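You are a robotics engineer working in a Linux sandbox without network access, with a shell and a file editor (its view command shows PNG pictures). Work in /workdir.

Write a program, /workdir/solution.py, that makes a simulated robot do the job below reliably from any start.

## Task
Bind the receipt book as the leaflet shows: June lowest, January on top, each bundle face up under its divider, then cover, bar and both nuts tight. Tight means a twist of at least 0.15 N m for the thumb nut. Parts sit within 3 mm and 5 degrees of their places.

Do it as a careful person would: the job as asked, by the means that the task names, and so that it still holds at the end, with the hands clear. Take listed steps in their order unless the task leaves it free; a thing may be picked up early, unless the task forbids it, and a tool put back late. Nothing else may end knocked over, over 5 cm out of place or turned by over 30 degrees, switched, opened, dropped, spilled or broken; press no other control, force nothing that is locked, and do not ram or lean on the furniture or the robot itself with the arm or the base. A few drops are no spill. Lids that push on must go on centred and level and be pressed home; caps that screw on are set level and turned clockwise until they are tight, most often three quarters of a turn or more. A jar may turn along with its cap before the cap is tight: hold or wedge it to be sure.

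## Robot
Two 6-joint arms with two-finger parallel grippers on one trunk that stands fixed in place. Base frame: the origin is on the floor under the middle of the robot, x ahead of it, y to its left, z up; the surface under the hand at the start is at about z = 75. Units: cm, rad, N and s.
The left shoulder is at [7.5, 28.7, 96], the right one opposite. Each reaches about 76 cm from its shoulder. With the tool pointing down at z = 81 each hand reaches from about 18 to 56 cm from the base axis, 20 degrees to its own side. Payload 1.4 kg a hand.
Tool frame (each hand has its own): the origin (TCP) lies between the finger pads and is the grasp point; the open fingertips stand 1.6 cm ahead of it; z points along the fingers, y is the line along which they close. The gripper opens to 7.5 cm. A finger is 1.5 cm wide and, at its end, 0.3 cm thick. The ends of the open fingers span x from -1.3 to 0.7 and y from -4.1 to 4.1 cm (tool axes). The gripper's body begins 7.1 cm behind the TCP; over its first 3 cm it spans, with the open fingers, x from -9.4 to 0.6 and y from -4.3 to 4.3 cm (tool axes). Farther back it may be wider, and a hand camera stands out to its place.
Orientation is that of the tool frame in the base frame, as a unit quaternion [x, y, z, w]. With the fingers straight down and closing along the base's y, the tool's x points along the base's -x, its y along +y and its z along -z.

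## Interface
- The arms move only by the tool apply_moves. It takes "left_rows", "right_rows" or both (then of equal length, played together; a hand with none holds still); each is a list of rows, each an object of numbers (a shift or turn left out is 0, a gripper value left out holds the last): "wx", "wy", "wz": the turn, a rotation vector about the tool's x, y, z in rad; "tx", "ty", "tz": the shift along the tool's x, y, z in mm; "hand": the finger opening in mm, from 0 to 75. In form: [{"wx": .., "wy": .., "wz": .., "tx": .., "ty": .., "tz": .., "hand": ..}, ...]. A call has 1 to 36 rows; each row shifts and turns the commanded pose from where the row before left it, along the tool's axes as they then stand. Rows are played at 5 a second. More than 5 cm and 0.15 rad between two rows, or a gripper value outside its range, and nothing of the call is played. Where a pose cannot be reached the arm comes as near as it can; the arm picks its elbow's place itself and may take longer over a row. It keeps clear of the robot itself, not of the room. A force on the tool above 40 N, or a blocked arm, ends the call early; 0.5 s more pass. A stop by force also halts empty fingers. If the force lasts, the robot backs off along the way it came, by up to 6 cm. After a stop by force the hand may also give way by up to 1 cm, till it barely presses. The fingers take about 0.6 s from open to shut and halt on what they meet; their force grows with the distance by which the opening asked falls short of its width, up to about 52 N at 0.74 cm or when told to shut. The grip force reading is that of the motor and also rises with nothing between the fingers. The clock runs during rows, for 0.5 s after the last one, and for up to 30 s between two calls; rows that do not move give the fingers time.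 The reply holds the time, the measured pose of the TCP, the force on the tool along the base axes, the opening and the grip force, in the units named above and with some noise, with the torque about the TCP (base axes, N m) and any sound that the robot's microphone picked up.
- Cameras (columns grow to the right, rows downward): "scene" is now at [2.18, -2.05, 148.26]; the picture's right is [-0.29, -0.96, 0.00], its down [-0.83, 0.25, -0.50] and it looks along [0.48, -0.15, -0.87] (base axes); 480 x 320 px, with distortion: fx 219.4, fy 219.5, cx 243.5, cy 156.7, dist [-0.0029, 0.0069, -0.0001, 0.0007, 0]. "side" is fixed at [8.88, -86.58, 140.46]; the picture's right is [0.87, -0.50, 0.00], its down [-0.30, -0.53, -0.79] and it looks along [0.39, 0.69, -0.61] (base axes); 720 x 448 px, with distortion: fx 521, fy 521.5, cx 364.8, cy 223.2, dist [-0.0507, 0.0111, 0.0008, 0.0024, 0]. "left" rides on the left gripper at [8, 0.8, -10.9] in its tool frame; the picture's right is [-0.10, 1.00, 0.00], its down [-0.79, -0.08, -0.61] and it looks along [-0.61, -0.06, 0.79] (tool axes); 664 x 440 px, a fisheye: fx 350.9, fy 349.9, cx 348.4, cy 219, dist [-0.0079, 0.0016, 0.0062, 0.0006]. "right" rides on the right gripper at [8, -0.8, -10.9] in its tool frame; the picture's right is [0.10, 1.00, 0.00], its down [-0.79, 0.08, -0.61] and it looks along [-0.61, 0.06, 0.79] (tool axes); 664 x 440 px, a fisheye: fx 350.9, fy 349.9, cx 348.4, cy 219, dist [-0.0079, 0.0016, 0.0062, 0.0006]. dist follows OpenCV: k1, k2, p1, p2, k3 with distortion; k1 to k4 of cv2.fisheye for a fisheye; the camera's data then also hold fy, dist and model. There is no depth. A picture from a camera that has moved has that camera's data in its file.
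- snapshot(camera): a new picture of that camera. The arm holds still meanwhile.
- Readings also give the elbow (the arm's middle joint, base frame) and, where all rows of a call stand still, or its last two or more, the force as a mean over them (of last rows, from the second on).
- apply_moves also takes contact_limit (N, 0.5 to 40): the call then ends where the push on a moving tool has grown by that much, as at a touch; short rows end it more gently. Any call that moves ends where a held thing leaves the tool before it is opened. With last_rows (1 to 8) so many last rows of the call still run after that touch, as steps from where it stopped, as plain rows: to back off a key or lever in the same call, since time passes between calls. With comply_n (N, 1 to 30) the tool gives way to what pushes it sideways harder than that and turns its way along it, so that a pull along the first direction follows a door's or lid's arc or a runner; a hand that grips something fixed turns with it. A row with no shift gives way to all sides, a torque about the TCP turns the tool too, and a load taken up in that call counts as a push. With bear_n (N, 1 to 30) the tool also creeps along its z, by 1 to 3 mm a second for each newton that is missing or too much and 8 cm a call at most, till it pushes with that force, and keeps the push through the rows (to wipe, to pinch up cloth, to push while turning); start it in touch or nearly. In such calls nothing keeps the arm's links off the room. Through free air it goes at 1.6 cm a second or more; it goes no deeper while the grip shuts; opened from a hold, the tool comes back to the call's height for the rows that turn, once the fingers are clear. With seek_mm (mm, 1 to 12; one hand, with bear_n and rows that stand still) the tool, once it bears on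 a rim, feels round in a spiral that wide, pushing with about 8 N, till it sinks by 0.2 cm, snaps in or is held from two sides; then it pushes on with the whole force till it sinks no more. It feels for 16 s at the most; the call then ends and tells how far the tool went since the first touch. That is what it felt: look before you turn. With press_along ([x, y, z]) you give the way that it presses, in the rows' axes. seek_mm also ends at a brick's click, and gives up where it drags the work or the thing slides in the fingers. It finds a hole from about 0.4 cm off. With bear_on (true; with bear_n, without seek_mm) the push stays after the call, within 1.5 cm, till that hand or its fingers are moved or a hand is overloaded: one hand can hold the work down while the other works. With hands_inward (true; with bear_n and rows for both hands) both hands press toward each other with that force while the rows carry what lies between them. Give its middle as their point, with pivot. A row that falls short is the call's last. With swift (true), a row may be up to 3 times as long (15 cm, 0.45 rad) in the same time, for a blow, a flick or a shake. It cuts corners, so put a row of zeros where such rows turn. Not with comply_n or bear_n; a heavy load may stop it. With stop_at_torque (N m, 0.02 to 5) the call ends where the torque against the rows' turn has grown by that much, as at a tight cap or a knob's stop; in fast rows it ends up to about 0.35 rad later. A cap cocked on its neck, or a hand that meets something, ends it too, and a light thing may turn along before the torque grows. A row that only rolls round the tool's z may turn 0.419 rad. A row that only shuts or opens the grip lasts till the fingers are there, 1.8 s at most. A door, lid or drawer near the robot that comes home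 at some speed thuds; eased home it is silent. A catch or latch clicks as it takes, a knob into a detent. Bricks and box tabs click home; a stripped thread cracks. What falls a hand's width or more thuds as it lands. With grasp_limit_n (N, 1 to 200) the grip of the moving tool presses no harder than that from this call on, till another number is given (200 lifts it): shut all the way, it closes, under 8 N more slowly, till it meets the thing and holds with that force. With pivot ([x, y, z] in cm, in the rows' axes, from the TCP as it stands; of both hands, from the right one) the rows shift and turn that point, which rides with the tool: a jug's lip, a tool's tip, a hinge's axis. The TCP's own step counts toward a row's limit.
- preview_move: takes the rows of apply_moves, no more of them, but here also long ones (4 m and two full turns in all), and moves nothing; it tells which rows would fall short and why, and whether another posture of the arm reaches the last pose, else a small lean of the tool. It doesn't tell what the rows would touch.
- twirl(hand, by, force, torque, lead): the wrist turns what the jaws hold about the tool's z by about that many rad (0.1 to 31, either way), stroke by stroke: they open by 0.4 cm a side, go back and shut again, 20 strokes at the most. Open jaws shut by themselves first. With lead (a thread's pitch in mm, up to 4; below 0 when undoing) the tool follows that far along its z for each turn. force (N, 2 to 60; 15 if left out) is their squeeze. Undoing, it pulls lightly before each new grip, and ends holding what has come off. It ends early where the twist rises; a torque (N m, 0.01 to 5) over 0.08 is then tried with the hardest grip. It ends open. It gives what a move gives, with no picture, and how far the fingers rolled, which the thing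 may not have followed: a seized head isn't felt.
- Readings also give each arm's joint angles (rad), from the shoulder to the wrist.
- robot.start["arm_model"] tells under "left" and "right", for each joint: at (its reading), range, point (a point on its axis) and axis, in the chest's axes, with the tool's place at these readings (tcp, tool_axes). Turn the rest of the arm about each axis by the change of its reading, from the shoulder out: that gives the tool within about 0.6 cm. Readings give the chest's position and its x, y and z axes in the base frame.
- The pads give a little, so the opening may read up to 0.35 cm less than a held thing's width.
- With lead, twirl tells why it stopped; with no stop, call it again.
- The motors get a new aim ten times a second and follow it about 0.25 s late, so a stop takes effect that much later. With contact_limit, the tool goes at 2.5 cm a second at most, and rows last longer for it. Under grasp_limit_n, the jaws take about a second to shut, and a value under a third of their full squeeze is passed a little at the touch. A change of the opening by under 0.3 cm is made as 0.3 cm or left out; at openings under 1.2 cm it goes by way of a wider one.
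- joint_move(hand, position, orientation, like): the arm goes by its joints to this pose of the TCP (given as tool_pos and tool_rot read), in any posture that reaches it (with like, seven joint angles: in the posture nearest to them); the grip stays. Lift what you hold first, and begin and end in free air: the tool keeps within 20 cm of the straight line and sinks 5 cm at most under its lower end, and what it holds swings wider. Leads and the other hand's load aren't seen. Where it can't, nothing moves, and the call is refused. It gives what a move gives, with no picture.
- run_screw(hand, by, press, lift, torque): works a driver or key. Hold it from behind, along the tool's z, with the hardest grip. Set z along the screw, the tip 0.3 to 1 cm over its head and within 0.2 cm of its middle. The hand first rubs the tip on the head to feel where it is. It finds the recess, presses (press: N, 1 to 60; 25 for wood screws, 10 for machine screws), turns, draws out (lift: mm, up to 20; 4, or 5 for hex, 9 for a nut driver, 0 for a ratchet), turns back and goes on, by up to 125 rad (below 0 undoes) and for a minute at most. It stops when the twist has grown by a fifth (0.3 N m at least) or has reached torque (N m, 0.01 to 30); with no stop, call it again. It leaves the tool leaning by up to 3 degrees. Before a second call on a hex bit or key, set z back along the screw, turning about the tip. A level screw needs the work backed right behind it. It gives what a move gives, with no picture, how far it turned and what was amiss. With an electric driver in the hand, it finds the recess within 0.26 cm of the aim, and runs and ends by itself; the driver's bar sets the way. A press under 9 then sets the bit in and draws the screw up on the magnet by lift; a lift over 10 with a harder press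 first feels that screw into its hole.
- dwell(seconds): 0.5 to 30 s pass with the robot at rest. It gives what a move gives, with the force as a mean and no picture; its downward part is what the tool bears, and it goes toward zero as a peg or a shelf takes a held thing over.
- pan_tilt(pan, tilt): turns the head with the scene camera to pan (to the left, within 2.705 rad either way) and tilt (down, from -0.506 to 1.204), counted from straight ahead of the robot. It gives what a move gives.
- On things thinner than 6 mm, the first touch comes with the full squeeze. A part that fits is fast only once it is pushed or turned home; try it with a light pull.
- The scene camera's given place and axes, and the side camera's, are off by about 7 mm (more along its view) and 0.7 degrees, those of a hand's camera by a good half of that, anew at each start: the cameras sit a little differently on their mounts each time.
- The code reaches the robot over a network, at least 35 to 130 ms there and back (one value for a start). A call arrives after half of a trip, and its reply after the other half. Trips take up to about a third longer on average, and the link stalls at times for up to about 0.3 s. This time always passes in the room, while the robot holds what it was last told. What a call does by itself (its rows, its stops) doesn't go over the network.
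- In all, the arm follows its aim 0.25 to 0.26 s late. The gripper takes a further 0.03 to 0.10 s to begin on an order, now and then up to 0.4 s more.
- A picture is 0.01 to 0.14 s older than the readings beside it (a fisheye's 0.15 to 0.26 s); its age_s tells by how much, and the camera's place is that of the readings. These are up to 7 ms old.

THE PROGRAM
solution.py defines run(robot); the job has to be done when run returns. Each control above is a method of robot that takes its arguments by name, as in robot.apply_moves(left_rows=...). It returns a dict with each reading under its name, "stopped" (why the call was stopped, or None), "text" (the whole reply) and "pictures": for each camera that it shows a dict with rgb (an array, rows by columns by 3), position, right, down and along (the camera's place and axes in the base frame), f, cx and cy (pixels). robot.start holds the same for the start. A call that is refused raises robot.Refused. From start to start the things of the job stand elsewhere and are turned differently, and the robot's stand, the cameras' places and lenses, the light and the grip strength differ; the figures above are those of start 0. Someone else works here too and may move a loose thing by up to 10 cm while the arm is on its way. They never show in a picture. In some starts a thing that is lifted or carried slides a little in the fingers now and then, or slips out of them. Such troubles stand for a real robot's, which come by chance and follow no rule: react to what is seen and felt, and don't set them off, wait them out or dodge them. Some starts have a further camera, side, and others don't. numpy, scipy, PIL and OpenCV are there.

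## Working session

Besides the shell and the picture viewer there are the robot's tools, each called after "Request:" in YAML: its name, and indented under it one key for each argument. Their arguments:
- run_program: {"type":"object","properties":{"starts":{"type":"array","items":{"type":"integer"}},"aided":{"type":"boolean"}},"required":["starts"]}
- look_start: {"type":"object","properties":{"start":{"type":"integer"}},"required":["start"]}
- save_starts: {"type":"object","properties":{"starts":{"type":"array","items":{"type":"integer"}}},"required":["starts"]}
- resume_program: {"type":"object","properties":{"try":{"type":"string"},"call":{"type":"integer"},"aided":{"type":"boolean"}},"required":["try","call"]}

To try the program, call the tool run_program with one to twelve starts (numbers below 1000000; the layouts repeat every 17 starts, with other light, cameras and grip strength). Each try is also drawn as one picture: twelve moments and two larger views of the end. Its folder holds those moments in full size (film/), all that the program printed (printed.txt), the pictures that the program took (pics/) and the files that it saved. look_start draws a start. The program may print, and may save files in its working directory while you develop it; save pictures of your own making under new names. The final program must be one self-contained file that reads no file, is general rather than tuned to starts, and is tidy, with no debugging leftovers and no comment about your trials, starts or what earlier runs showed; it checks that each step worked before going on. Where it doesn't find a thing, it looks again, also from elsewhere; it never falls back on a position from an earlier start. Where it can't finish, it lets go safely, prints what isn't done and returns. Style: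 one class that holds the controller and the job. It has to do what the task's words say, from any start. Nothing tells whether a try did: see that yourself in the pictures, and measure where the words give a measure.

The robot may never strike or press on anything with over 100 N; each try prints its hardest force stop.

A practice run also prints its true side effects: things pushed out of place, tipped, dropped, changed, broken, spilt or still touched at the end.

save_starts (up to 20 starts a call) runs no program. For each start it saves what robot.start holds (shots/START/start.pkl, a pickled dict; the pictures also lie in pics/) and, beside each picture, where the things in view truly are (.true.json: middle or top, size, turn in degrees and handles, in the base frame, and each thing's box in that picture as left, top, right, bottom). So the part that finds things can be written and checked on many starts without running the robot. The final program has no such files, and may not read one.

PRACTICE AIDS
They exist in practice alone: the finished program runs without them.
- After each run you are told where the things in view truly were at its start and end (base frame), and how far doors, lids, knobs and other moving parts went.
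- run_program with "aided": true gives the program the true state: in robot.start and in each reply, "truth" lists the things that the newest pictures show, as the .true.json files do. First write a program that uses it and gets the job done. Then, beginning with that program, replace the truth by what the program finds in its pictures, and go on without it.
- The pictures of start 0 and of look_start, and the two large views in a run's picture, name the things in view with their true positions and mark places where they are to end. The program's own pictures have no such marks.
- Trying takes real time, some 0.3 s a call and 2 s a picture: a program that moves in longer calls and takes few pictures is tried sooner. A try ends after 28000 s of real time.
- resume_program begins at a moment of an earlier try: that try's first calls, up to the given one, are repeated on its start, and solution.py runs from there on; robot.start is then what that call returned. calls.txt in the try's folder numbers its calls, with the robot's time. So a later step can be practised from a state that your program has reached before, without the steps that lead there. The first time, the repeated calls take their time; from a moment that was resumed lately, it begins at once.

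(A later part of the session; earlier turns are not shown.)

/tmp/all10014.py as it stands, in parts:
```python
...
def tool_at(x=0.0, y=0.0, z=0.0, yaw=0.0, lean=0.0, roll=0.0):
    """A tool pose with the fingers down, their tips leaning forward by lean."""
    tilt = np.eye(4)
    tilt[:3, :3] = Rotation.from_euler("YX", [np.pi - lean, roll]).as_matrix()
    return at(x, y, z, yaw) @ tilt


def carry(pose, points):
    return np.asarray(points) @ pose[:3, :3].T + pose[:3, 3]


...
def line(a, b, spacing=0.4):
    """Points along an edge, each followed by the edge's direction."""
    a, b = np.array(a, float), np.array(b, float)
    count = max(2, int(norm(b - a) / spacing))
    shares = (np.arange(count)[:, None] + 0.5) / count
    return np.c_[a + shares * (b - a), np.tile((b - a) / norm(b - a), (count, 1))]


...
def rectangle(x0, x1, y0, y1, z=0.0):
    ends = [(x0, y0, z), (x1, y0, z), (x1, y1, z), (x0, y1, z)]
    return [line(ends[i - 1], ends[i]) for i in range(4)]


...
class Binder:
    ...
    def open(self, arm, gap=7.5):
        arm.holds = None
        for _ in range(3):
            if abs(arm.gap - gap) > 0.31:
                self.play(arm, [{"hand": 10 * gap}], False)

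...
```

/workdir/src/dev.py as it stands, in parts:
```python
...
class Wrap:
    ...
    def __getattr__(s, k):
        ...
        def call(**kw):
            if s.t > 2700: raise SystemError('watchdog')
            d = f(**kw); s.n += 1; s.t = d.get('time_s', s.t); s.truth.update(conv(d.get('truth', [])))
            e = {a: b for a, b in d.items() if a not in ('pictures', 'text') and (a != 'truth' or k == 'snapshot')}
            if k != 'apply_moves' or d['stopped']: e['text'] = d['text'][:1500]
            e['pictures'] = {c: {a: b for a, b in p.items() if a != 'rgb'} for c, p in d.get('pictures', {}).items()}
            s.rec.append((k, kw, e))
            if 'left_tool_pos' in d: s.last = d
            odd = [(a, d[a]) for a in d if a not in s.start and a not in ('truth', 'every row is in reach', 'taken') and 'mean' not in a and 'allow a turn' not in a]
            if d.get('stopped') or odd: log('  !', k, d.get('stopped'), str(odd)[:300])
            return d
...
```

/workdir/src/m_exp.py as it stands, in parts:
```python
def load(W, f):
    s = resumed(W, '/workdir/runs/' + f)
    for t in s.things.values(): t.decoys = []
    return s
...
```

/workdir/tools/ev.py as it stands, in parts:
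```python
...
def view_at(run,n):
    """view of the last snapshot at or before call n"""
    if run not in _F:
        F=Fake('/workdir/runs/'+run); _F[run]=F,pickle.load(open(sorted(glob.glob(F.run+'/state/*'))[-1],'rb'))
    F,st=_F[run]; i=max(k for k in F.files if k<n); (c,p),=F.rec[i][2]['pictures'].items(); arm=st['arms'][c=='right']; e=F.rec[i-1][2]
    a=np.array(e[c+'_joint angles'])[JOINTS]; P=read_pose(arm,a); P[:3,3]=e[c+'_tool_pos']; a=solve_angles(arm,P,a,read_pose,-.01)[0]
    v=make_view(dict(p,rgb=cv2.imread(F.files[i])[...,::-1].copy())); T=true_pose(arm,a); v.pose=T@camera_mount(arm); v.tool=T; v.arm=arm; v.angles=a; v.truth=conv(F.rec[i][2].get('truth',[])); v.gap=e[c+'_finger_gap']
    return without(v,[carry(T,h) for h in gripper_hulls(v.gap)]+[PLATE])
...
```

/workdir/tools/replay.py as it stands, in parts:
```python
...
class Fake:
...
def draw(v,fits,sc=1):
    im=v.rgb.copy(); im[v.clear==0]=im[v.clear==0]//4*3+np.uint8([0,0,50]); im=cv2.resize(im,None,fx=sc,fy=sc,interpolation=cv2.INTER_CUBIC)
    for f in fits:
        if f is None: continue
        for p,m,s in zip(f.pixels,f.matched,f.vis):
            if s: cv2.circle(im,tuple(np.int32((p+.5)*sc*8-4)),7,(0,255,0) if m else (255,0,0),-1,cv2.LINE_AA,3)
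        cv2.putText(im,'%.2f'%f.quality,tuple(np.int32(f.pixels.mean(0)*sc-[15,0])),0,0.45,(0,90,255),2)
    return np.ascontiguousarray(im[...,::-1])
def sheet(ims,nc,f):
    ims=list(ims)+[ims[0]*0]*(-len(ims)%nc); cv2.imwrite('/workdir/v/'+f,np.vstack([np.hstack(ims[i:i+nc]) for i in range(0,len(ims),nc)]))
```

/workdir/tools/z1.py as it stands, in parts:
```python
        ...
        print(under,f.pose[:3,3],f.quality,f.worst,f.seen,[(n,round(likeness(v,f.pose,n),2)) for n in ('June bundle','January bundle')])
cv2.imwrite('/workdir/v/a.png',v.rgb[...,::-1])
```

Request:
run_program:
  starts: [0,1,2,3,5,6]
  aided: true

```text
start 0: the program ran to its end; ended at 26 s after 414 calls; force stops 0; side effects: none; picture: runs/025_start0/film.png
truly, at the start (base frame, cm): posted back board middle [50.5, -12.0, 79.7], turned -90.0 degrees; purple receipt bundle middle [39.2, 9.9, 77.1], turned -93.0 degrees; purple divider middle [54.6, -33.3, 76.8], turned -90.0 degrees; blue receipt bundle middle [55.1, 0.7, 77.1], turned -93.0 degrees; blue divider middle [38.2, -24.9, 76.8], turned -90.0 degrees; green receipt bundle middle [39.6, 18.3, 77.1], turned -93.0 degrees; green divider middle [54.6, -41.7, 76.8], turned -90.0 degrees; yellow receipt bundle middle [56.0, 17.4, 77.1], turned -93.0 degrees; yellow divider middle [38.2, -41.7, 76.8], turned -90.0 degrees; orange receipt bundle middle [38.8, 1.5, 77.1], turned -93.0 degrees; orange divider middle [54.6, -24.9, 76.8], turned -90.0 degrees; pink receipt bundle middle [55.5, 9.1, 77.1], turned -93.0 degrees; pink divider middle [38.2, -33.3, 76.8], turned -90.0 degrees; book cover middle [55.2, -50.1, 76.9], turned -90.0 degrees; press bar middle [38.8, -50.1, 76.9], turned -90.0 degrees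; thumb nut middle [43.2, 26.5, 76.6], turned -93.0 degrees
truly, at the end (base frame, cm): posted back board middle [50.5, -12.0, 79.7], turned -90.0 degrees; purple receipt bundle middle [39.2, 9.9, 77.1], turned -93.0 degrees; purple divider middle [54.6, -33.3, 76.8], turned -90.0 degrees; blue receipt bundle middle [55.1, 0.7, 77.1], turned -93.0 degrees; blue divider middle [38.2, -24.9, 76.8], turned -90.0 degrees; green receipt bundle middle [39.6, 18.3, 77.1], turned -93.0 degrees; green divider middle [54.6, -41.7, 76.8], turned -90.0 degrees; yellow receipt bundle middle [56.0, 17.4, 77.1], turned -93.0 degrees; yellow divider middle [38.2, -41.7, 76.8], turned -90.0 degrees; orange receipt bundle middle [38.8, 1.5, 77.1], turned -93.0 degrees; orange divider middle [54.6, -24.9, 76.8], turned -90.0 degrees; pink receipt bundle middle [55.5, 9.1, 77.1], turned -93.0 degrees; pink divider middle [38.2, -33.3, 76.8], turned -90.0 degrees; book cover middle [55.2, -50.1, 76.9], turned -90.0 degrees; press bar middle [38.8, -50.1, 76.9], turned -90.0 degrees; thumb nut middle [43.2, 26.5, 76.6], turned -93.0 degrees

start 1: the program ran to its end; ended at 55 s after 416 calls; force stops 0; side effects: none; picture: runs/025_start1/film.png
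truly, at the start (base frame, cm): posted back board middle [50.5, -17.0, 79.7], turned -90.0 degrees; purple receipt bundle middle [37.7, 3.6, 77.1], turned -91.0 degrees; purple divider middle [54.6, -38.3, 76.8], turned -90.0 degrees; blue receipt bundle middle [53.9, -5.1, 77.1], turned -91.0 degrees; blue divider middle [38.2, -29.9, 76.8], turned -90.0 degrees; green receipt bundle middle [37.8, 12.0, 77.1], turned -91.0 degrees; green divider middle [54.6, -46.7, 76.8], turned -90.0 degrees; yellow receipt bundle middle [54.2, 11.7, 77.1], turned -91.0 degrees; yellow divider middle [38.2, -46.7, 76.8], turned -90.0 degrees; orange receipt bundle middle [37.5, -4.8, 77.1], turned -91.0 degrees; orange divider middle [54.6, -29.9, 76.8], turned -90.0 degrees; pink receipt bundle middle [54.1, 3.3, 77.1], turned -91.0 degrees; pink divider middle [38.2, -38.3, 76.8], turned -90.0 degrees; book cover middle [55.2, -55.1, 76.9], turned -90.0 degrees; press bar middle [38.8, -55.1, 76.9], turned -90.0 degrees; thumb nut middle [41.2, 20.3, 76.6], turned -91.0 degrees
truly, at the end (base frame, cm): posted back board middle [50.5, -17.0, 79.7], turned -90.0 degrees; purple receipt bundle middle [37.7, 3.6, 77.1], turned -91.0 degrees; purple divider middle [54.6, -38.3, 76.8], turned -90.0 degrees; blue receipt bundle middle [53.9, -5.1, 77.1], turned -91.0 degrees; blue divider middle [38.2, -29.9, 76.8], turned -90.0 degrees; green receipt bundle middle [37.8, 12.0, 77.1], turned -91.0 degrees; green divider middle [54.6, -46.7, 76.8], turned -90.0 degrees; yellow receipt bundle middle [54.2, 11.7, 77.1], turned -91.0 degrees; yellow divider middle [38.2, -46.7, 76.8], turned -90.0 degrees; orange receipt bundle middle [37.5, -4.8, 77.1], turned -91.0 degrees;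 orange divider middle [54.6, -29.9, 76.8], turned -90.0 degrees; pink receipt bundle middle [54.1, 3.3, 77.1], turned -91.0 degrees; pink divider middle [38.2, -38.3, 76.8], turned -90.0 degrees; book cover middle [55.2, -55.1, 76.9], turned -90.0 degrees; press bar middle [38.8, -55.1, 76.9], turned -90.0 degrees; thumb nut middle [41.2, 20.3, 76.6], turned -91.0 degrees

start 2: the program ran to its end; ended at 48 s after 416 calls; force stops 0; side effects: none; picture: runs/025_start2/film.png
truly, at the start (base frame, cm): posted back board middle [40.5, -7.0, 79.7], turned -90.0 degrees; purple receipt bundle middle [28.0, 13.9, 77.1], turned -90.0 degrees; purple divider middle [44.6, -28.3, 76.8], turned -90.0 degrees; blue receipt bundle middle [44.4, 5.4, 77.1], turned -90.0 degrees; blue divider middle [28.2, -19.9, 76.8], turned -90.0 degrees; green receipt bundle middle [28.0, 22.3, 77.1], turned -90.0 degrees; green divider middle [44.6, -36.7, 76.8], turned -90.0 degrees; yellow receipt bundle middle [44.4, 22.2, 77.1], turned -90.0 degrees; yellow divider middle [28.2, -36.7, 76.8], turned -90.0 degrees; orange receipt bundle middle [28.0, 5.5, 77.1], turned -90.0 degrees; orange divider middle [44.6, -19.9, 76.8], turned -90.0 degrees; pink receipt bundle middle [44.4, 13.8, 77.1], turned -90.0 degrees; pink divider middle [28.2, -28.3, 76.8], turned -90.0 degrees; book cover middle [45.2, -45.1, 76.9], turned -90.0 degrees; press bar middle [28.8, -45.1, 76.9], turned -90.0 degrees; thumb nut middle [31.3, 30.7, 76.6], turned -90.0 degrees
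truly, at the end (base frame, cm): posted back board middle [40.5, -7.0, 79.7], turned -90.0 degrees; purple receipt bundle middle [28.0, 13.9, 77.1], turned -90.0 degrees; purple divider middle [44.6, -28.3, 76.8], turned -90.0 degrees; blue receipt bundle middle [44.4, 5.4, 77.1], turned -90.0 degrees; blue divider middle [28.2, -19.9, 76.8], turned -90.0 degrees; green receipt bundle middle [28.0, 22.3, 77.1], turned -90.0 degrees; green divider middle [44.6, -36.7, 76.8], turned -90.0 degrees; yellow receipt bundle middle [44.4, 22.2, 77.1], turned -90.0 degrees; yellow divider middle [28.2, -36.7, 76.8], turned -90.0 degrees; orange receipt bundle middle [28.0, 5.5, 77.1], turned -90.0 degrees; orange divider middle [44.6, -19.9, 76.8], turned -90.0 degrees; pink receipt bundle middle [44.4, 13.8, 77.1], turned -90.0 degrees; pink divider middle [28.2, -28.3, 76.8], turned -90.0 degrees; book cover middle [45.2, -45.1, 76.9], turned -90.0 degrees; press bar middle [28.8, -45.1, 76.9], turned -90.0 degrees; thumb nut middle [31.3, 30.7, 76.6], turned -90.0 degrees

start 3: the program ran to its end; ended at 46 s after 417 calls; force stops 0; side effects: none; picture: runs/025_start3/film.png
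truly, at the start (base frame, cm): posted back board middle [45.5, -7.0, 79.7], turned -90.0 degrees; purple receipt bundle middle [33.8, 14.3, 77.1], turned -90.0 degrees; purple divider middle [49.6, -28.3, 76.8], turned -90.0 degrees; blue receipt bundle middle [50.2, 5.9, 77.1], turned -90.0 degrees; blue divider middle [33.2, -19.9, 76.8], turned -90.0 degrees; green receipt bundle middle [33.8, 22.7, 77.1], turned -90.0 degrees; green divider middle [49.6, -36.7, 76.8], turned -90.0 degrees; yellow receipt bundle middle [50.2, 22.7, 77.1], turned -90.0 degrees; yellow divider middle [33.2, -36.7, 76.8], turned -90.0 degrees; orange receipt bundle middle [33.8, 5.9, 77.1], turned -90.0 degrees; orange divider middle [49.6, -19.9, 76.8], turned -90.0 degrees; pink receipt bundle middle [50.2, 14.3, 77.1], turned -90.0 degrees; pink divider middle [33.2, -28.3, 76.8], turned -90.0 degrees; book cover middle [50.2, -45.1, 76.9], turned -90.0 degrees; press bar middle [33.8, -45.1, 76.9], turned -90.0 degrees; thumb nut middle [37.0, 31.1, 76.6], turned -90.0 degrees
truly, at the end (base frame, cm): posted back board middle [45.5, -7.0, 79.7], turned -90.0 degrees; purple receipt bundle middle [33.8, 14.3, 77.1], turned -90.0 degrees; purple divider middle [49.6, -28.3, 76.8], turned -90.0 degrees; blue receipt bundle middle [50.2, 5.9, 77.1], turned -90.0 degrees; blue divider middle [33.2, -19.9, 76.8], turned -90.0 degrees; green receipt bundle middle [33.8, 22.7, 77.1], turned -90.0 degrees; green divider middle [49.6, -36.7, 76.8], turned -90.0 degrees; yellow receipt bundle middle [50.2, 22.7, 77.1], turned -90.0 degrees; yellow divider middle [33.2, -36.7, 76.8], turned -90.0 degrees; orange receipt bundle middle [33.8, 5.9, 77.1], turned -90.0 degrees; orange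 divider middle [49.6, -19.9, 76.8], turned -90.0 degrees; pink receipt bundle middle [50.2, 14.3, 77.1], turned -90.0 degrees; pink divider middle [33.2, -28.3, 76.8], turned -90.0 degrees; book cover middle [50.2, -45.1, 76.9], turned -90.0 degrees; press bar middle [33.8, -45.1, 76.9], turned -90.0 degrees; thumb nut middle [37.0, 31.1, 76.6], turned -90.0 degrees

start 5: the program ran to its end; ended at 64 s after 413 calls; force stops 0; side effects: none; picture: runs/025_start5/film.png
truly, at the start (base frame, cm): posted back board middle [45.5, -17.0, 79.7], turned -90.0 degrees; purple receipt bundle middle [33.4, 4.1, 77.1], turned -90.0 degrees; purple divider middle [49.6, -38.3, 76.8], turned -90.0 degrees; blue receipt bundle middle [49.8, -4.4, 77.1], turned -90.0 degrees; blue divider middle [33.2, -29.9, 76.8], turned -90.0 degrees; green receipt bundle middle [33.4, 12.5, 77.1], turned -90.0 degrees; green divider middle [49.6, -46.7, 76.8], turned -90.0 degrees; yellow receipt bundle middle [49.8, 12.4, 77.1], turned -90.0 degrees; yellow divider middle [33.2, -46.7, 76.8], turned -90.0 degrees; orange receipt bundle middle [33.4, -4.3, 77.1], turned -90.0 degrees; orange divider middle [49.6, -29.9, 76.8], turned -90.0 degrees; pink receipt bundle middle [49.8, 4.0, 77.1], turned -90.0 degrees; pink divider middle [33.2, -38.3, 76.8], turned -90.0 degrees; book cover middle [50.2, -55.1, 76.9], turned -90.0 degrees; press bar middle [33.8, -55.1, 76.9], turned -90.0 degrees; thumb nut middle [36.6, 20.8, 76.6], turned -90.0 degrees
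truly, at the end (base frame, cm): posted back board middle [45.5, -17.0, 79.7], turned -90.0 degrees; purple receipt bundle middle [33.4, 4.1, 77.1], turned -90.0 degrees; purple divider middle [49.6, -38.3, 76.8], turned -90.0 degrees; blue receipt bundle middle [49.8, -4.4, 77.1], turned -90.0 degrees; blue divider middle [33.2, -29.9, 76.8], turned -90.0 degrees; green receipt bundle middle [33.4, 12.5, 77.1], turned -90.0 degrees; green divider middle [49.6, -46.7, 76.8], turned -90.0 degrees; yellow receipt bundle middle [49.8, 12.4, 77.1], turned -90.0 degrees; yellow divider middle [33.2, -46.7, 76.8], turned -90.0 degrees; orange receipt bundle middle [33.4, -4.3, 77.1], turned -90.0 degrees; orange divider middle [49.6, -29.9, 76.8], turned -90.0 degrees; pink receipt bundle middle [49.8, 4.0, 77.1], turned -90.0 degrees; pink divider middle [33.2, -38.3, 76.8], turned -90.0 degrees; book cover middle [50.2, -55.1, 76.9], turned -90.0 degrees; press bar middle [33.8, -55.1, 76.9], turned -90.0 degrees; thumb nut middle [36.6, 20.8, 76.6], turned -90.0 degrees

start 6: the program ran to its end; ended at 26 s after 408 calls; force stops 0; side effects: none; picture: runs/025_start6/film.png
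truly, at the start (base frame, cm): posted back board middle [40.5, -7.0, 79.7], turned -90.0 degrees; purple receipt bundle middle [27.7, 14.3, 77.1], turned -87.0 degrees; purple divider middle [44.6, -28.3, 76.8], turned -90.0 degrees; blue receipt bundle middle [44.4, 6.6, 77.1], turned -87.0 degrees; blue divider middle [28.2, -19.9, 76.8], turned -90.0 degrees; green receipt bundle middle [27.3, 22.7, 77.1], turned -87.0 degrees; green divider middle [44.6, -36.7, 76.8], turned -90.0 degrees; yellow receipt bundle middle [43.7, 23.4, 77.1], turned -87.0 degrees; yellow divider middle [28.2, -36.7, 76.8], turned -90.0 degrees; orange receipt bundle middle [28.0, 5.9, 77.1], turned -87.0 degrees; orange divider middle [44.6, -19.9, 76.8], turned -90.0 degrees; pink receipt bundle middle [44.0, 15.0, 77.1], turned -87.0 degrees; pink divider middle [28.2, -28.3, 76.8], turned -90.0 degrees; book cover middle [45.2, -45.1, 76.9], turned -90.0 degrees; press bar middle [28.8, -45.1, 76.9], turned -90.0 degrees; thumb nut middle [30.1, 31.2, 76.6], turned -87.0 degrees
truly, at the end (base frame, cm): posted back board middle [40.5, -7.0, 79.7], turned -90.0 degrees; purple receipt bundle middle [27.7, 14.3, 77.1], turned -87.0 degrees; purple divider middle [44.6, -28.3, 76.8], turned -90.0 degrees; blue receipt bundle middle [44.4, 6.6, 77.1], turned -87.0 degrees; blue divider middle [28.2, -19.9, 76.8], turned -90.0 degrees; green receipt bundle middle [27.3, 22.7, 77.1], turned -87.0 degrees; green divider middle [44.6, -36.7, 76.8], turned -90.0 degrees; yellow receipt bundle middle [43.7, 23.4, 77.1], turned -87.0 degrees; yellow divider middle [28.2, -36.7, 76.8], turned -90.0 degrees; orange receipt bundle middle [28.0, 5.9, 77.1], turned -87.0 degrees; orange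 divider middle [44.6, -19.9, 76.8], turned -90.0 degrees; pink receipt bundle middle [44.0, 15.0, 77.1], turned -87.0 degrees; pink divider middle [28.2, -28.3, 76.8], turned -90.0 degrees; book cover middle [45.2, -45.1, 76.9], turned -90.0 degrees; press bar middle [28.8, -45.1, 76.9], turned -90.0 degrees; thumb nut middle [30.1, 31.2, 76.6], turned -87.0 degrees
```

```bash
cd /workdir/tools; cat > z3.py <<'E'
from ev import *
import collections
D=[]
for r in glob.glob('/workdir/runs/025_*'):
    arms,out=pickle.load(open(r+'/body.pkl','rb'))
    for side,p,q,t in out:
        arm=arms[side=='right']; T=tool_at(*p); c=(T@arm.mount)[:3,3]
        why='ok' if 'every row' in t else re.sub(r'[\d.]+','#',t)[:150]
        D.append((arm.sign,p,c,why,t,T,q))
for k,v in collections.Counter(d[3] for d in D).most_common(): print(v,k)
pickle.dump(D,open('/tmp/body.pkl','wb'))
import matplotlib; matplotlib.use('Agg'); import matplotlib.pyplot as plt
f,ax=plt.subplots(2,2,figsize=(14,11))
for d in D:
    col='g' if d[3]=='ok' else 'r' if 'body' in d[3] else 'b'
    s,p,c=d[:3]
    if c[2]>87.5:
        ax[0,0].plot(s*c[1],c[0],col+'.',ms=4); ax[0,1].plot(s*p[1],p[0],col+'.',ms=4)
    if abs(c[1])<8: ax[1,0].plot(c[0],c[2],col+'.',ms=4)
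    else: ax[1,1].plot(c[0],c[2],col+'.',ms=4)
for a,t in zip(ax.ravel(),('cam y,x (z>87.5)','tcp y,x','cam x,z |y|<8','cam x,z |y|>8')): a.set_title(t); a.grid()
plt.tight_layout(); plt.savefig('/workdir/v/a.png',dpi=80)
E
python z3.py
```

```text
1623 ok
427 right hand would fall short: row # (row #: the arm would meet the robot's body; short by # cm and # rad; no clear posture reaches the last pose from h
396 left hand would fall short: row # (row #: the arm would meet the robot's body; short by # cm and # rad; no clear posture reaches the last pose from he
10 right hand would fall short: row # (row #: the arm would meet the robot's body; short by # cm and # rad; another posture of the arm reaches the last p
4 left hand would fall short: row # (row #: the arm would meet the robot's body; short by # cm and # rad; another posture of the arm reaches the last poTraceback (most recent call last):
  File "/workdir/tools/z3.py", line 12, in <module>
    import matplotlib; matplotlib.use('Agg'); import matplotlib.pyplot as plt
    ^^^^^^^^^^^^^^^^^
ModuleNotFoundError: No module named 'matplotlib'
```

```bash
cd /workdir/tools; cat > z4.py <<'E'
import pickle,cv2,numpy as np
D=pickle.load(open('/tmp/body.pkl','rb'))
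def plot(pts,xr,yr,title):
    im=np.full((440,640,3),255,np.uint8); f=lambda x,y:(int((x-xr[0])/(xr[1]-xr[0])*640),int(440-(y-yr[0])/(yr[1]-yr[0])*440))
    for x in range(int(xr[0])//5*5,int(xr[1]),5): cv2.line(im,f(x,yr[0]),f(x,yr[1]),(220,)*3); cv2.putText(im,str(x),(f(x,0)[0],435),0,.35,0)
    for y in range(int(yr[0])//5*5,int(yr[1]),5): cv2.line(im,f(xr[0],y),f(xr[1],y),(220,)*3); cv2.putText(im,str(y),(0,f(0,y)[1]),0,.35,0)
    for x,y,ok in pts: cv2.circle(im,f(x,y),2,(0,160,0) if ok else (0,0,255),-1)
    cv2.putText(im,title,(30,15),0,.5,0); cv2.rectangle(im,(0,0),(639,439),0); return im
A=plot([(d[0]*d[2][1],d[2][0],d[3]=='ok') for d in D if d[2][2]>87.5],(-25,50),(0,28),'cam y,x z>87.5')
B=plot([(d[0]*d[2][1],d[2][0],d[3]=='ok') for d in D if d[2][2]<87.5],(-25,50),(0,28),'cam y,x z<87.5')
C=plot([(d[2][0],d[2][2],d[3]=='ok') for d in D if abs(d[2][1])<6],(0,28),(78,106),'cam x,z |y|<6')
E=plot([(d[2][0],d[2][2],d[3]=='ok') for d in D if abs(d[2][1])>12],(0,28),(78,106),'cam x,z |y|>12')
cv2.imwrite('/workdir/v/a.png',np.vstack([np.hstack([A,B]),np.hstack([C,E])]))
E
python z4.py
```

```text
(no output)
```

View /workdir/v/a.png

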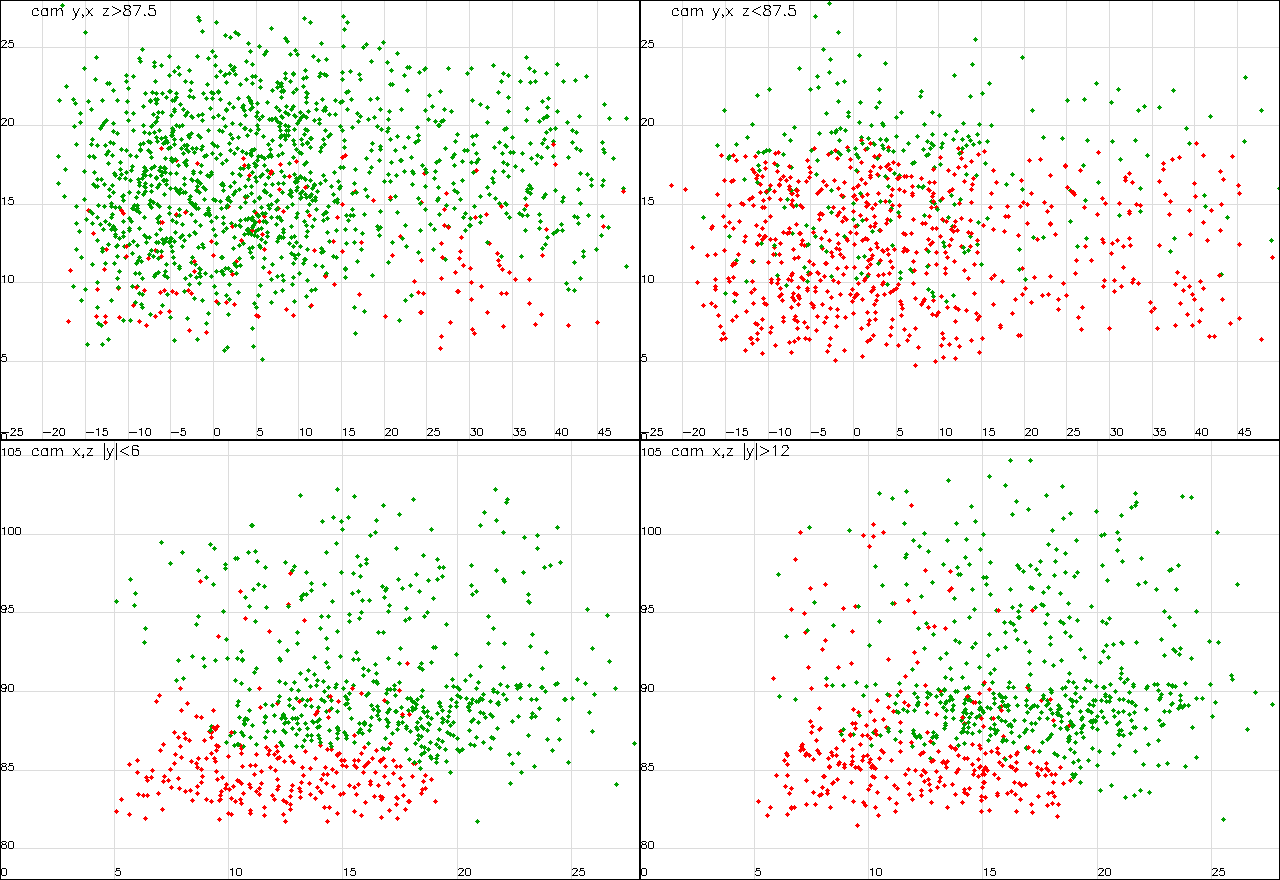

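```bash
cd /workdir/tools; cat > z5.py <<'E'
from ev import *
D=pickle.load(open('/tmp/body.pkl','rb'))
rest=[d for d in D if not (d[2][0]<19.3 and d[2][2]<86.9) and np.hypot(d[2][0]-6,abs(d[2][1])-30)>10]
bad=[d for d in rest if d[3]!='ok']
print(len(rest),len(bad))
for d in sorted(bad,key=lambda d:-d[1][0]):
    if d[1][0]>20.5 or d[1][2]>80: print(d[0],np.array(d[1]),'cam',d[2],re.findall(r'short by ([\d.]+)',d[4]))
for x0 in range(17,24): 
    s=[d for d in rest if x0<=d[1][0]<x0+1 and d[1][2]<80]; print(x0,len(s),sum(d[3]!='ok' for d in s))
print('near 43 case')
for d in rest:
    if norm(d[2]-[14,1.2,93.3])<3.5: print(d[0],np.array(d[1]),d[2],d[3][:5])
F=Fake('/workdir/runs/024_start43'); e=F.rec[497][2]; print({k:v for k,v in e.items() if 'tool' in k or 'joint' in k or 'elbow' in k or 'head' in k})
E
python z5.py
```

```text
1599 126
-1 [ 23.96 -37.75  89.97   0.     0.5    0.  ] cam [ 11.73 -38.6   95.76] ['6.5']
1 [22.69 32.3  79.55 -1.03  0.12 -0.12] cam [17.55 40.07 89.45] ['0.5']
-1 [21.64 15.17 78.    1.15  0.15  0.  ] cam [18.52  6.03 87.57] ['2.0']
1 [21.56 -7.18 76.8  -0.97 -0.12 -0.09] cam [17.62 -1.87 88.53] ['0.7']
-1 [21.48  1.98 79.48  1.02 -0.    0.28] cam [15.41 -3.76 90.2 ] ['2.1']
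-1 [ 21.32 -11.04  78.     0.91  -0.02   0.16] cam [ 15.83 -16.61  89.07] ['1.1']
1 [21.22 27.24 78.    0.94  0.07  0.  ] cam [15.45 20.73 88.29] ['1.2']
-1 [21.   -3.73 79.7   1.03  0.36  0.  ] cam [ 15.91 -13.85  87.14] ['2.2']
-1 [20.91 -5.2  78.    1.21 -0.22  0.2 ] cam [17.74 -9.71 90.39] ['2.5']
1 [20.78  1.75 76.8  -0.83 -0.29 -0.2 ] cam [16.83  4.2  89.42] ['0.5']
1 [20.64 35.85 83.14 -0.7  -0.03 -0.27] cam [13.37 39.06 94.01] ['0.9']
1 [20.54 -2.54 76.8  -1.04 -0.12  0.  ] cam [17.93  3.49 88.56] ['1.8']
-1 [20.52  0.72 76.8   1.19  0.01  0.11] cam [17.1  -6.78 87.61] ['3.2']
1 [20.16 24.4  83.53 -1.01 -0.09  0.  ] cam [17.16 30.79 95.15] ['0.6']
1 [20.03 -8.62 81.48  0.54  0.07  0.  ] cam [ 12.15 -12.54  91.81] ['0.4']
1 [20.01 -9.24 81.38  0.61  0.46 -0.16] cam [ 10.8  -16.75  87.69] ['2.0']
-1 [ 20.   -13.58  86.42  -1.08  -0.1    0.  ] cam [15.95 -7.79 98.03] ['0.4']
-1 [19.92 14.48 81.85  0.35  0.47 -0.15] cam [ 9.5   8.1  87.76] ['1.2']
-1 [ 19.8  -43.64  90.97   0.     0.51  -0.05] cam [  7.47 -45.07  96.53] ['13.1']
-1 [19.72 13.81 82.21  1.29  0.15  0.  ] cam [17.81  4.31 91.75] ['3.4']
1 [19.7   8.07 85.79 -0.9  -0.3  -0.17] cam [16.07 10.79 98.47] ['0.6']
-1 [19.68 -7.31 83.69  0.7   0.49 -0.23] cam [ 12.54 -17.42  89.16] ['0.7']
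-1 [19.51 15.89 81.39 -0.16  0.44  0.  ] cam [ 7.56 17.02 87.75] ['0.8']
-1 [19.05  2.37 81.1   0.8   0.3   0.  ] cam [12.13 -6.   89.22] ['3.1']
-1 [18.86  2.12 84.09  0.8   0.06  0.  ] cam [13.33 -4.62 94.5 ] ['1.7']
-1 [18.72 -2.16 84.79  1.15 -0.12  0.2 ] cam [14.7  -7.67 96.48] ['2.2']
1 [18.72 -9.27 82.51 -0.21  0.31  0.  ] cam [ 8.14 -6.15 90.46] ['0.7']
-1 [18.7  -2.93 82.36  0.14  0.32  0.  ] cam [ 7.89 -5.3  90.19] ['0.3']
1 [18.62 -6.3  83.62  0.3   0.4   0.09] cam [ 7.31 -7.87 90.31] ['1.3']
1 [18.6   2.25 87.11 -1.18 -0.08  0.  ] cam [16.76  8.93 98.39] ['2.1']
1 [18.59 -4.82 81.03  0.12  0.27  0.  ] cam [ 8.19 -5.15 89.21] ['0.8']
1 [18.57  3.23 82.15 -1.21  0.51  0.  ] cam [15.01 15.08 87.76] ['3.5']
-1 [18.57 -1.28 82.14 -0.7  -0.18 -0.25] cam [11.77 -0.04 93.83] ['2.3']
1 [ 18.56 -11.36  82.46   0.18   0.33   0.  ] cam [  7.5  -12.69  90.2 ] ['1.1']
-1 [18.36  1.4  82.16 -0.02  0.37  0.  ] cam [ 6.86  0.75 89.38] ['0.4']
1 [18.35 18.5  85.35 -1.19  0.13  0.  ] cam [15.69 27.35 95.14] ['2.3']
-1 [ 18.33 -11.91  80.53   0.     0.39   0.2 ] cam [  6.81 -10.4   87.48] ['0.7']
1 [18.27 -9.59 80.82  0.    0.32  0.  ] cam [ 7.53 -8.71 88.49] ['0.9']
1 [18.17 -1.47 83.87  0.55  0.15  0.  ] cam [ 9.54 -5.73 93.47] ['1.6']
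-1 [ 17.99 -38.07  86.17   0.25   0.34   0.  ] cam [  7.26 -41.61  93.73] ['12.8']
-1 [17.92 15.4  80.76  0.25 -0.05  0.  ] cam [10.88 12.72 92.04] ['1.0']
1 [17.73 -2.9  86.17 -0.65  0.09 -0.09] cam [10.54  2.24 96.33] ['2.0']
1 [17.63 -2.99 86.66 -0.8   0.01  0.  ] cam [12.7   3.28 97.51] ['2.6']
1 [17.57 -9.62 85.73 -1.11  0.18 -0.33] cam [10.72 -2.21 94.64] ['4.5']
-1 [17.55 -7.82 83.04  0.8  -0.02  0.  ] cam [ 12.64 -14.08  94.07] ['2.7']
1 [17.52  6.16 84.52  0.62 -0.04 -0.29] cam [12.62 -0.18 95.5 ] ['1.9']
-1 [ 17.5  -38.29  86.99   1.11   0.04   0.09] cam [ 13.57 -45.75  97.62] ['4.5']
1 [17.08 -8.51 81.25  0.   -0.19  0.  ] cam [11.53 -7.64 93.23] ['0.6']
-1 [17.06  3.59 80.65  0.    0.2   0.  ] cam [ 7.    2.75 89.75] ['1.5']
-1 [ 17.05 -14.37  82.48  -0.01  -0.25   0.  ] cam [ 12.01 -15.19  95.05] ['0.5']
1 [17.04  3.8  86.65  0.37  0.06  0.  ] cam [ 8.75  1.49 97.01] ['1.4']
1 [17.03 18.33 80.75  0.13 -0.02 -0.08] cam [ 9.25 17.18 91.8 ] ['0.8']
-1 [17.01 -8.59 81.67  0.    0.1   0.  ] cam [ 7.91 -9.42 91.73] ['0.5']
17 70 39
18 59 21
19 67 11
20 62 6
21 73 6
22 77 1
23 65 0
near 43 case
1 [22.23 -1.91 81.39  0.   -0.14  0.32] [15.61  2.37 92.45] ok
1 [25.33 -4.67 83.06 -0.3   0.36  0.  ] [14.72 -0.51 90.47] ok
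1 [19.72  2.32 78.79  0.11 -0.11  0.  ] [12.89  2.48 90.54] ok
1 [17.52  6.16 84.52  0.62 -0.04 -0.29] [12.62 -0.18 95.5 ] left 
-1 [21.13  3.5  82.9   0.26 -0.15  0.  ] [15.28  1.07 94.89] ok
-1 [23.09  1.18 82.4  -0.02  0.08  0.  ] [14.31  0.46 92.7 ] ok
1 [23.3   5.04 87.24  0.    0.16 -0.29] [13.63  2.59 96.44] ok
-1 [25.58 -3.48 84.11 -0.23  0.29  0.  ] [14.9  -1.7  92.25] ok
1 [21.57  2.89 83.68  0.   -0.03  0.  ] [14.05  3.76 94.79] ok
-1 [17.28  1.91 78.   -0.14 -0.26 -0.01] [12.24  1.7  90.63] ok
1 [20.69 -2.51 79.48 -0.27 -0.06  0.02] [14.16  0.41 90.61] ok
-1 [26.38 -0.58 82.73  0.    0.25  0.31] [15.89  1.98 90.99] ok
-1 [20.98  9.58 84.96  0.9   0.14  0.  ] [15.72  1.63 94.65] ok
-1 [19.63 -1.72 78.    0.   -0.25  0.32] [14.38  0.91 90.26] ok
-1 [25.42  1.27 83.68  0.    0.31  0.  ] [14.37  0.43 91.54] ok
1 [25.56  2.33 85.82  0.    0.24 -0.13] [15.28  1.6  94.48] ok
-1 [18.57 -1.28 82.14 -0.7  -0.18 -0.25] [11.77 -0.04 93.83] right
1 [20.03 -1.54 85.12 -0.22  0.08  0.  ] [11.64  1.13 95.31] ok
1 [22.82  1.21 82.23  0.45  0.03  0.3 ] [13.75  1.24 92.19] ok
1 [21.7   0.34 85.63  0.   -0.03  0.  ] [14.18  1.15 96.78] ok
1 [19.51 -0.87 78.   -0.2  -0.28  0.  ] [15.16  0.83 90.63] ok
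-1 [18.5   1.68 78.    0.13 -0.28  0.  ] [13.9   0.26 90.69] ok
{'left_tool_pos': [26.05, 33.84, 93.02], 'left_tool_rot': [0.016, 1.0, -0.014, -0.013], 'left_joint angles': [-0.166, -0.044, 0.0, 2.073, 1.143, 1.548, -0.195], 'left_elbow': [6.81, 30.1, 122.41], 'right_tool_pos': [23.01, 1.93, 83.1], 'right_tool_rot': [0.994, -0.099, 0.039, -0.009], 'right_joint angles': [1.234, 0.422, 0.0, 1.946, 0.737, 1.642, -1.71], 'right_elbow': [10.19, -17.9, 120.11], "right joints allow a turn about the tool's z of": [0.0, -0.175], 'head pan, tilt': [-0.124, 1.122]}
```

```bash
cd /workdir/tools; cat > z5.py <<'E'
from ev import *
D=pickle.load(open('/tmp/body.pkl','rb'))
rest=[d for d in D if not (d[2][0]<19.3 and d[2][2]<86.9) and np.hypot(d[2][0]-6,abs(d[2][1])-30)>10]
for th in (23,24,24.5,25,25.5):
    s=[d for d in rest if carry(d[5],[-4.4,0,0])[0]>th]; print(th,len(s),sum(d[3]!='ok' for d in s))
E
python z5.py; cat > z6.py <<'E'
from ev import *
ims=[]
for run,n in (('024_start46',368),('024_start46',394),('024_start46',397),('024_start11',888)):
    v=view_at(run,n); ims.append(draw(v,[]))
sheet(ims,2,'a.png')
E
python z6.py
```

```text
23 1383 18
24 1267 5
24.5 1208 2
25 1153 1
25.5 1098 1
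```

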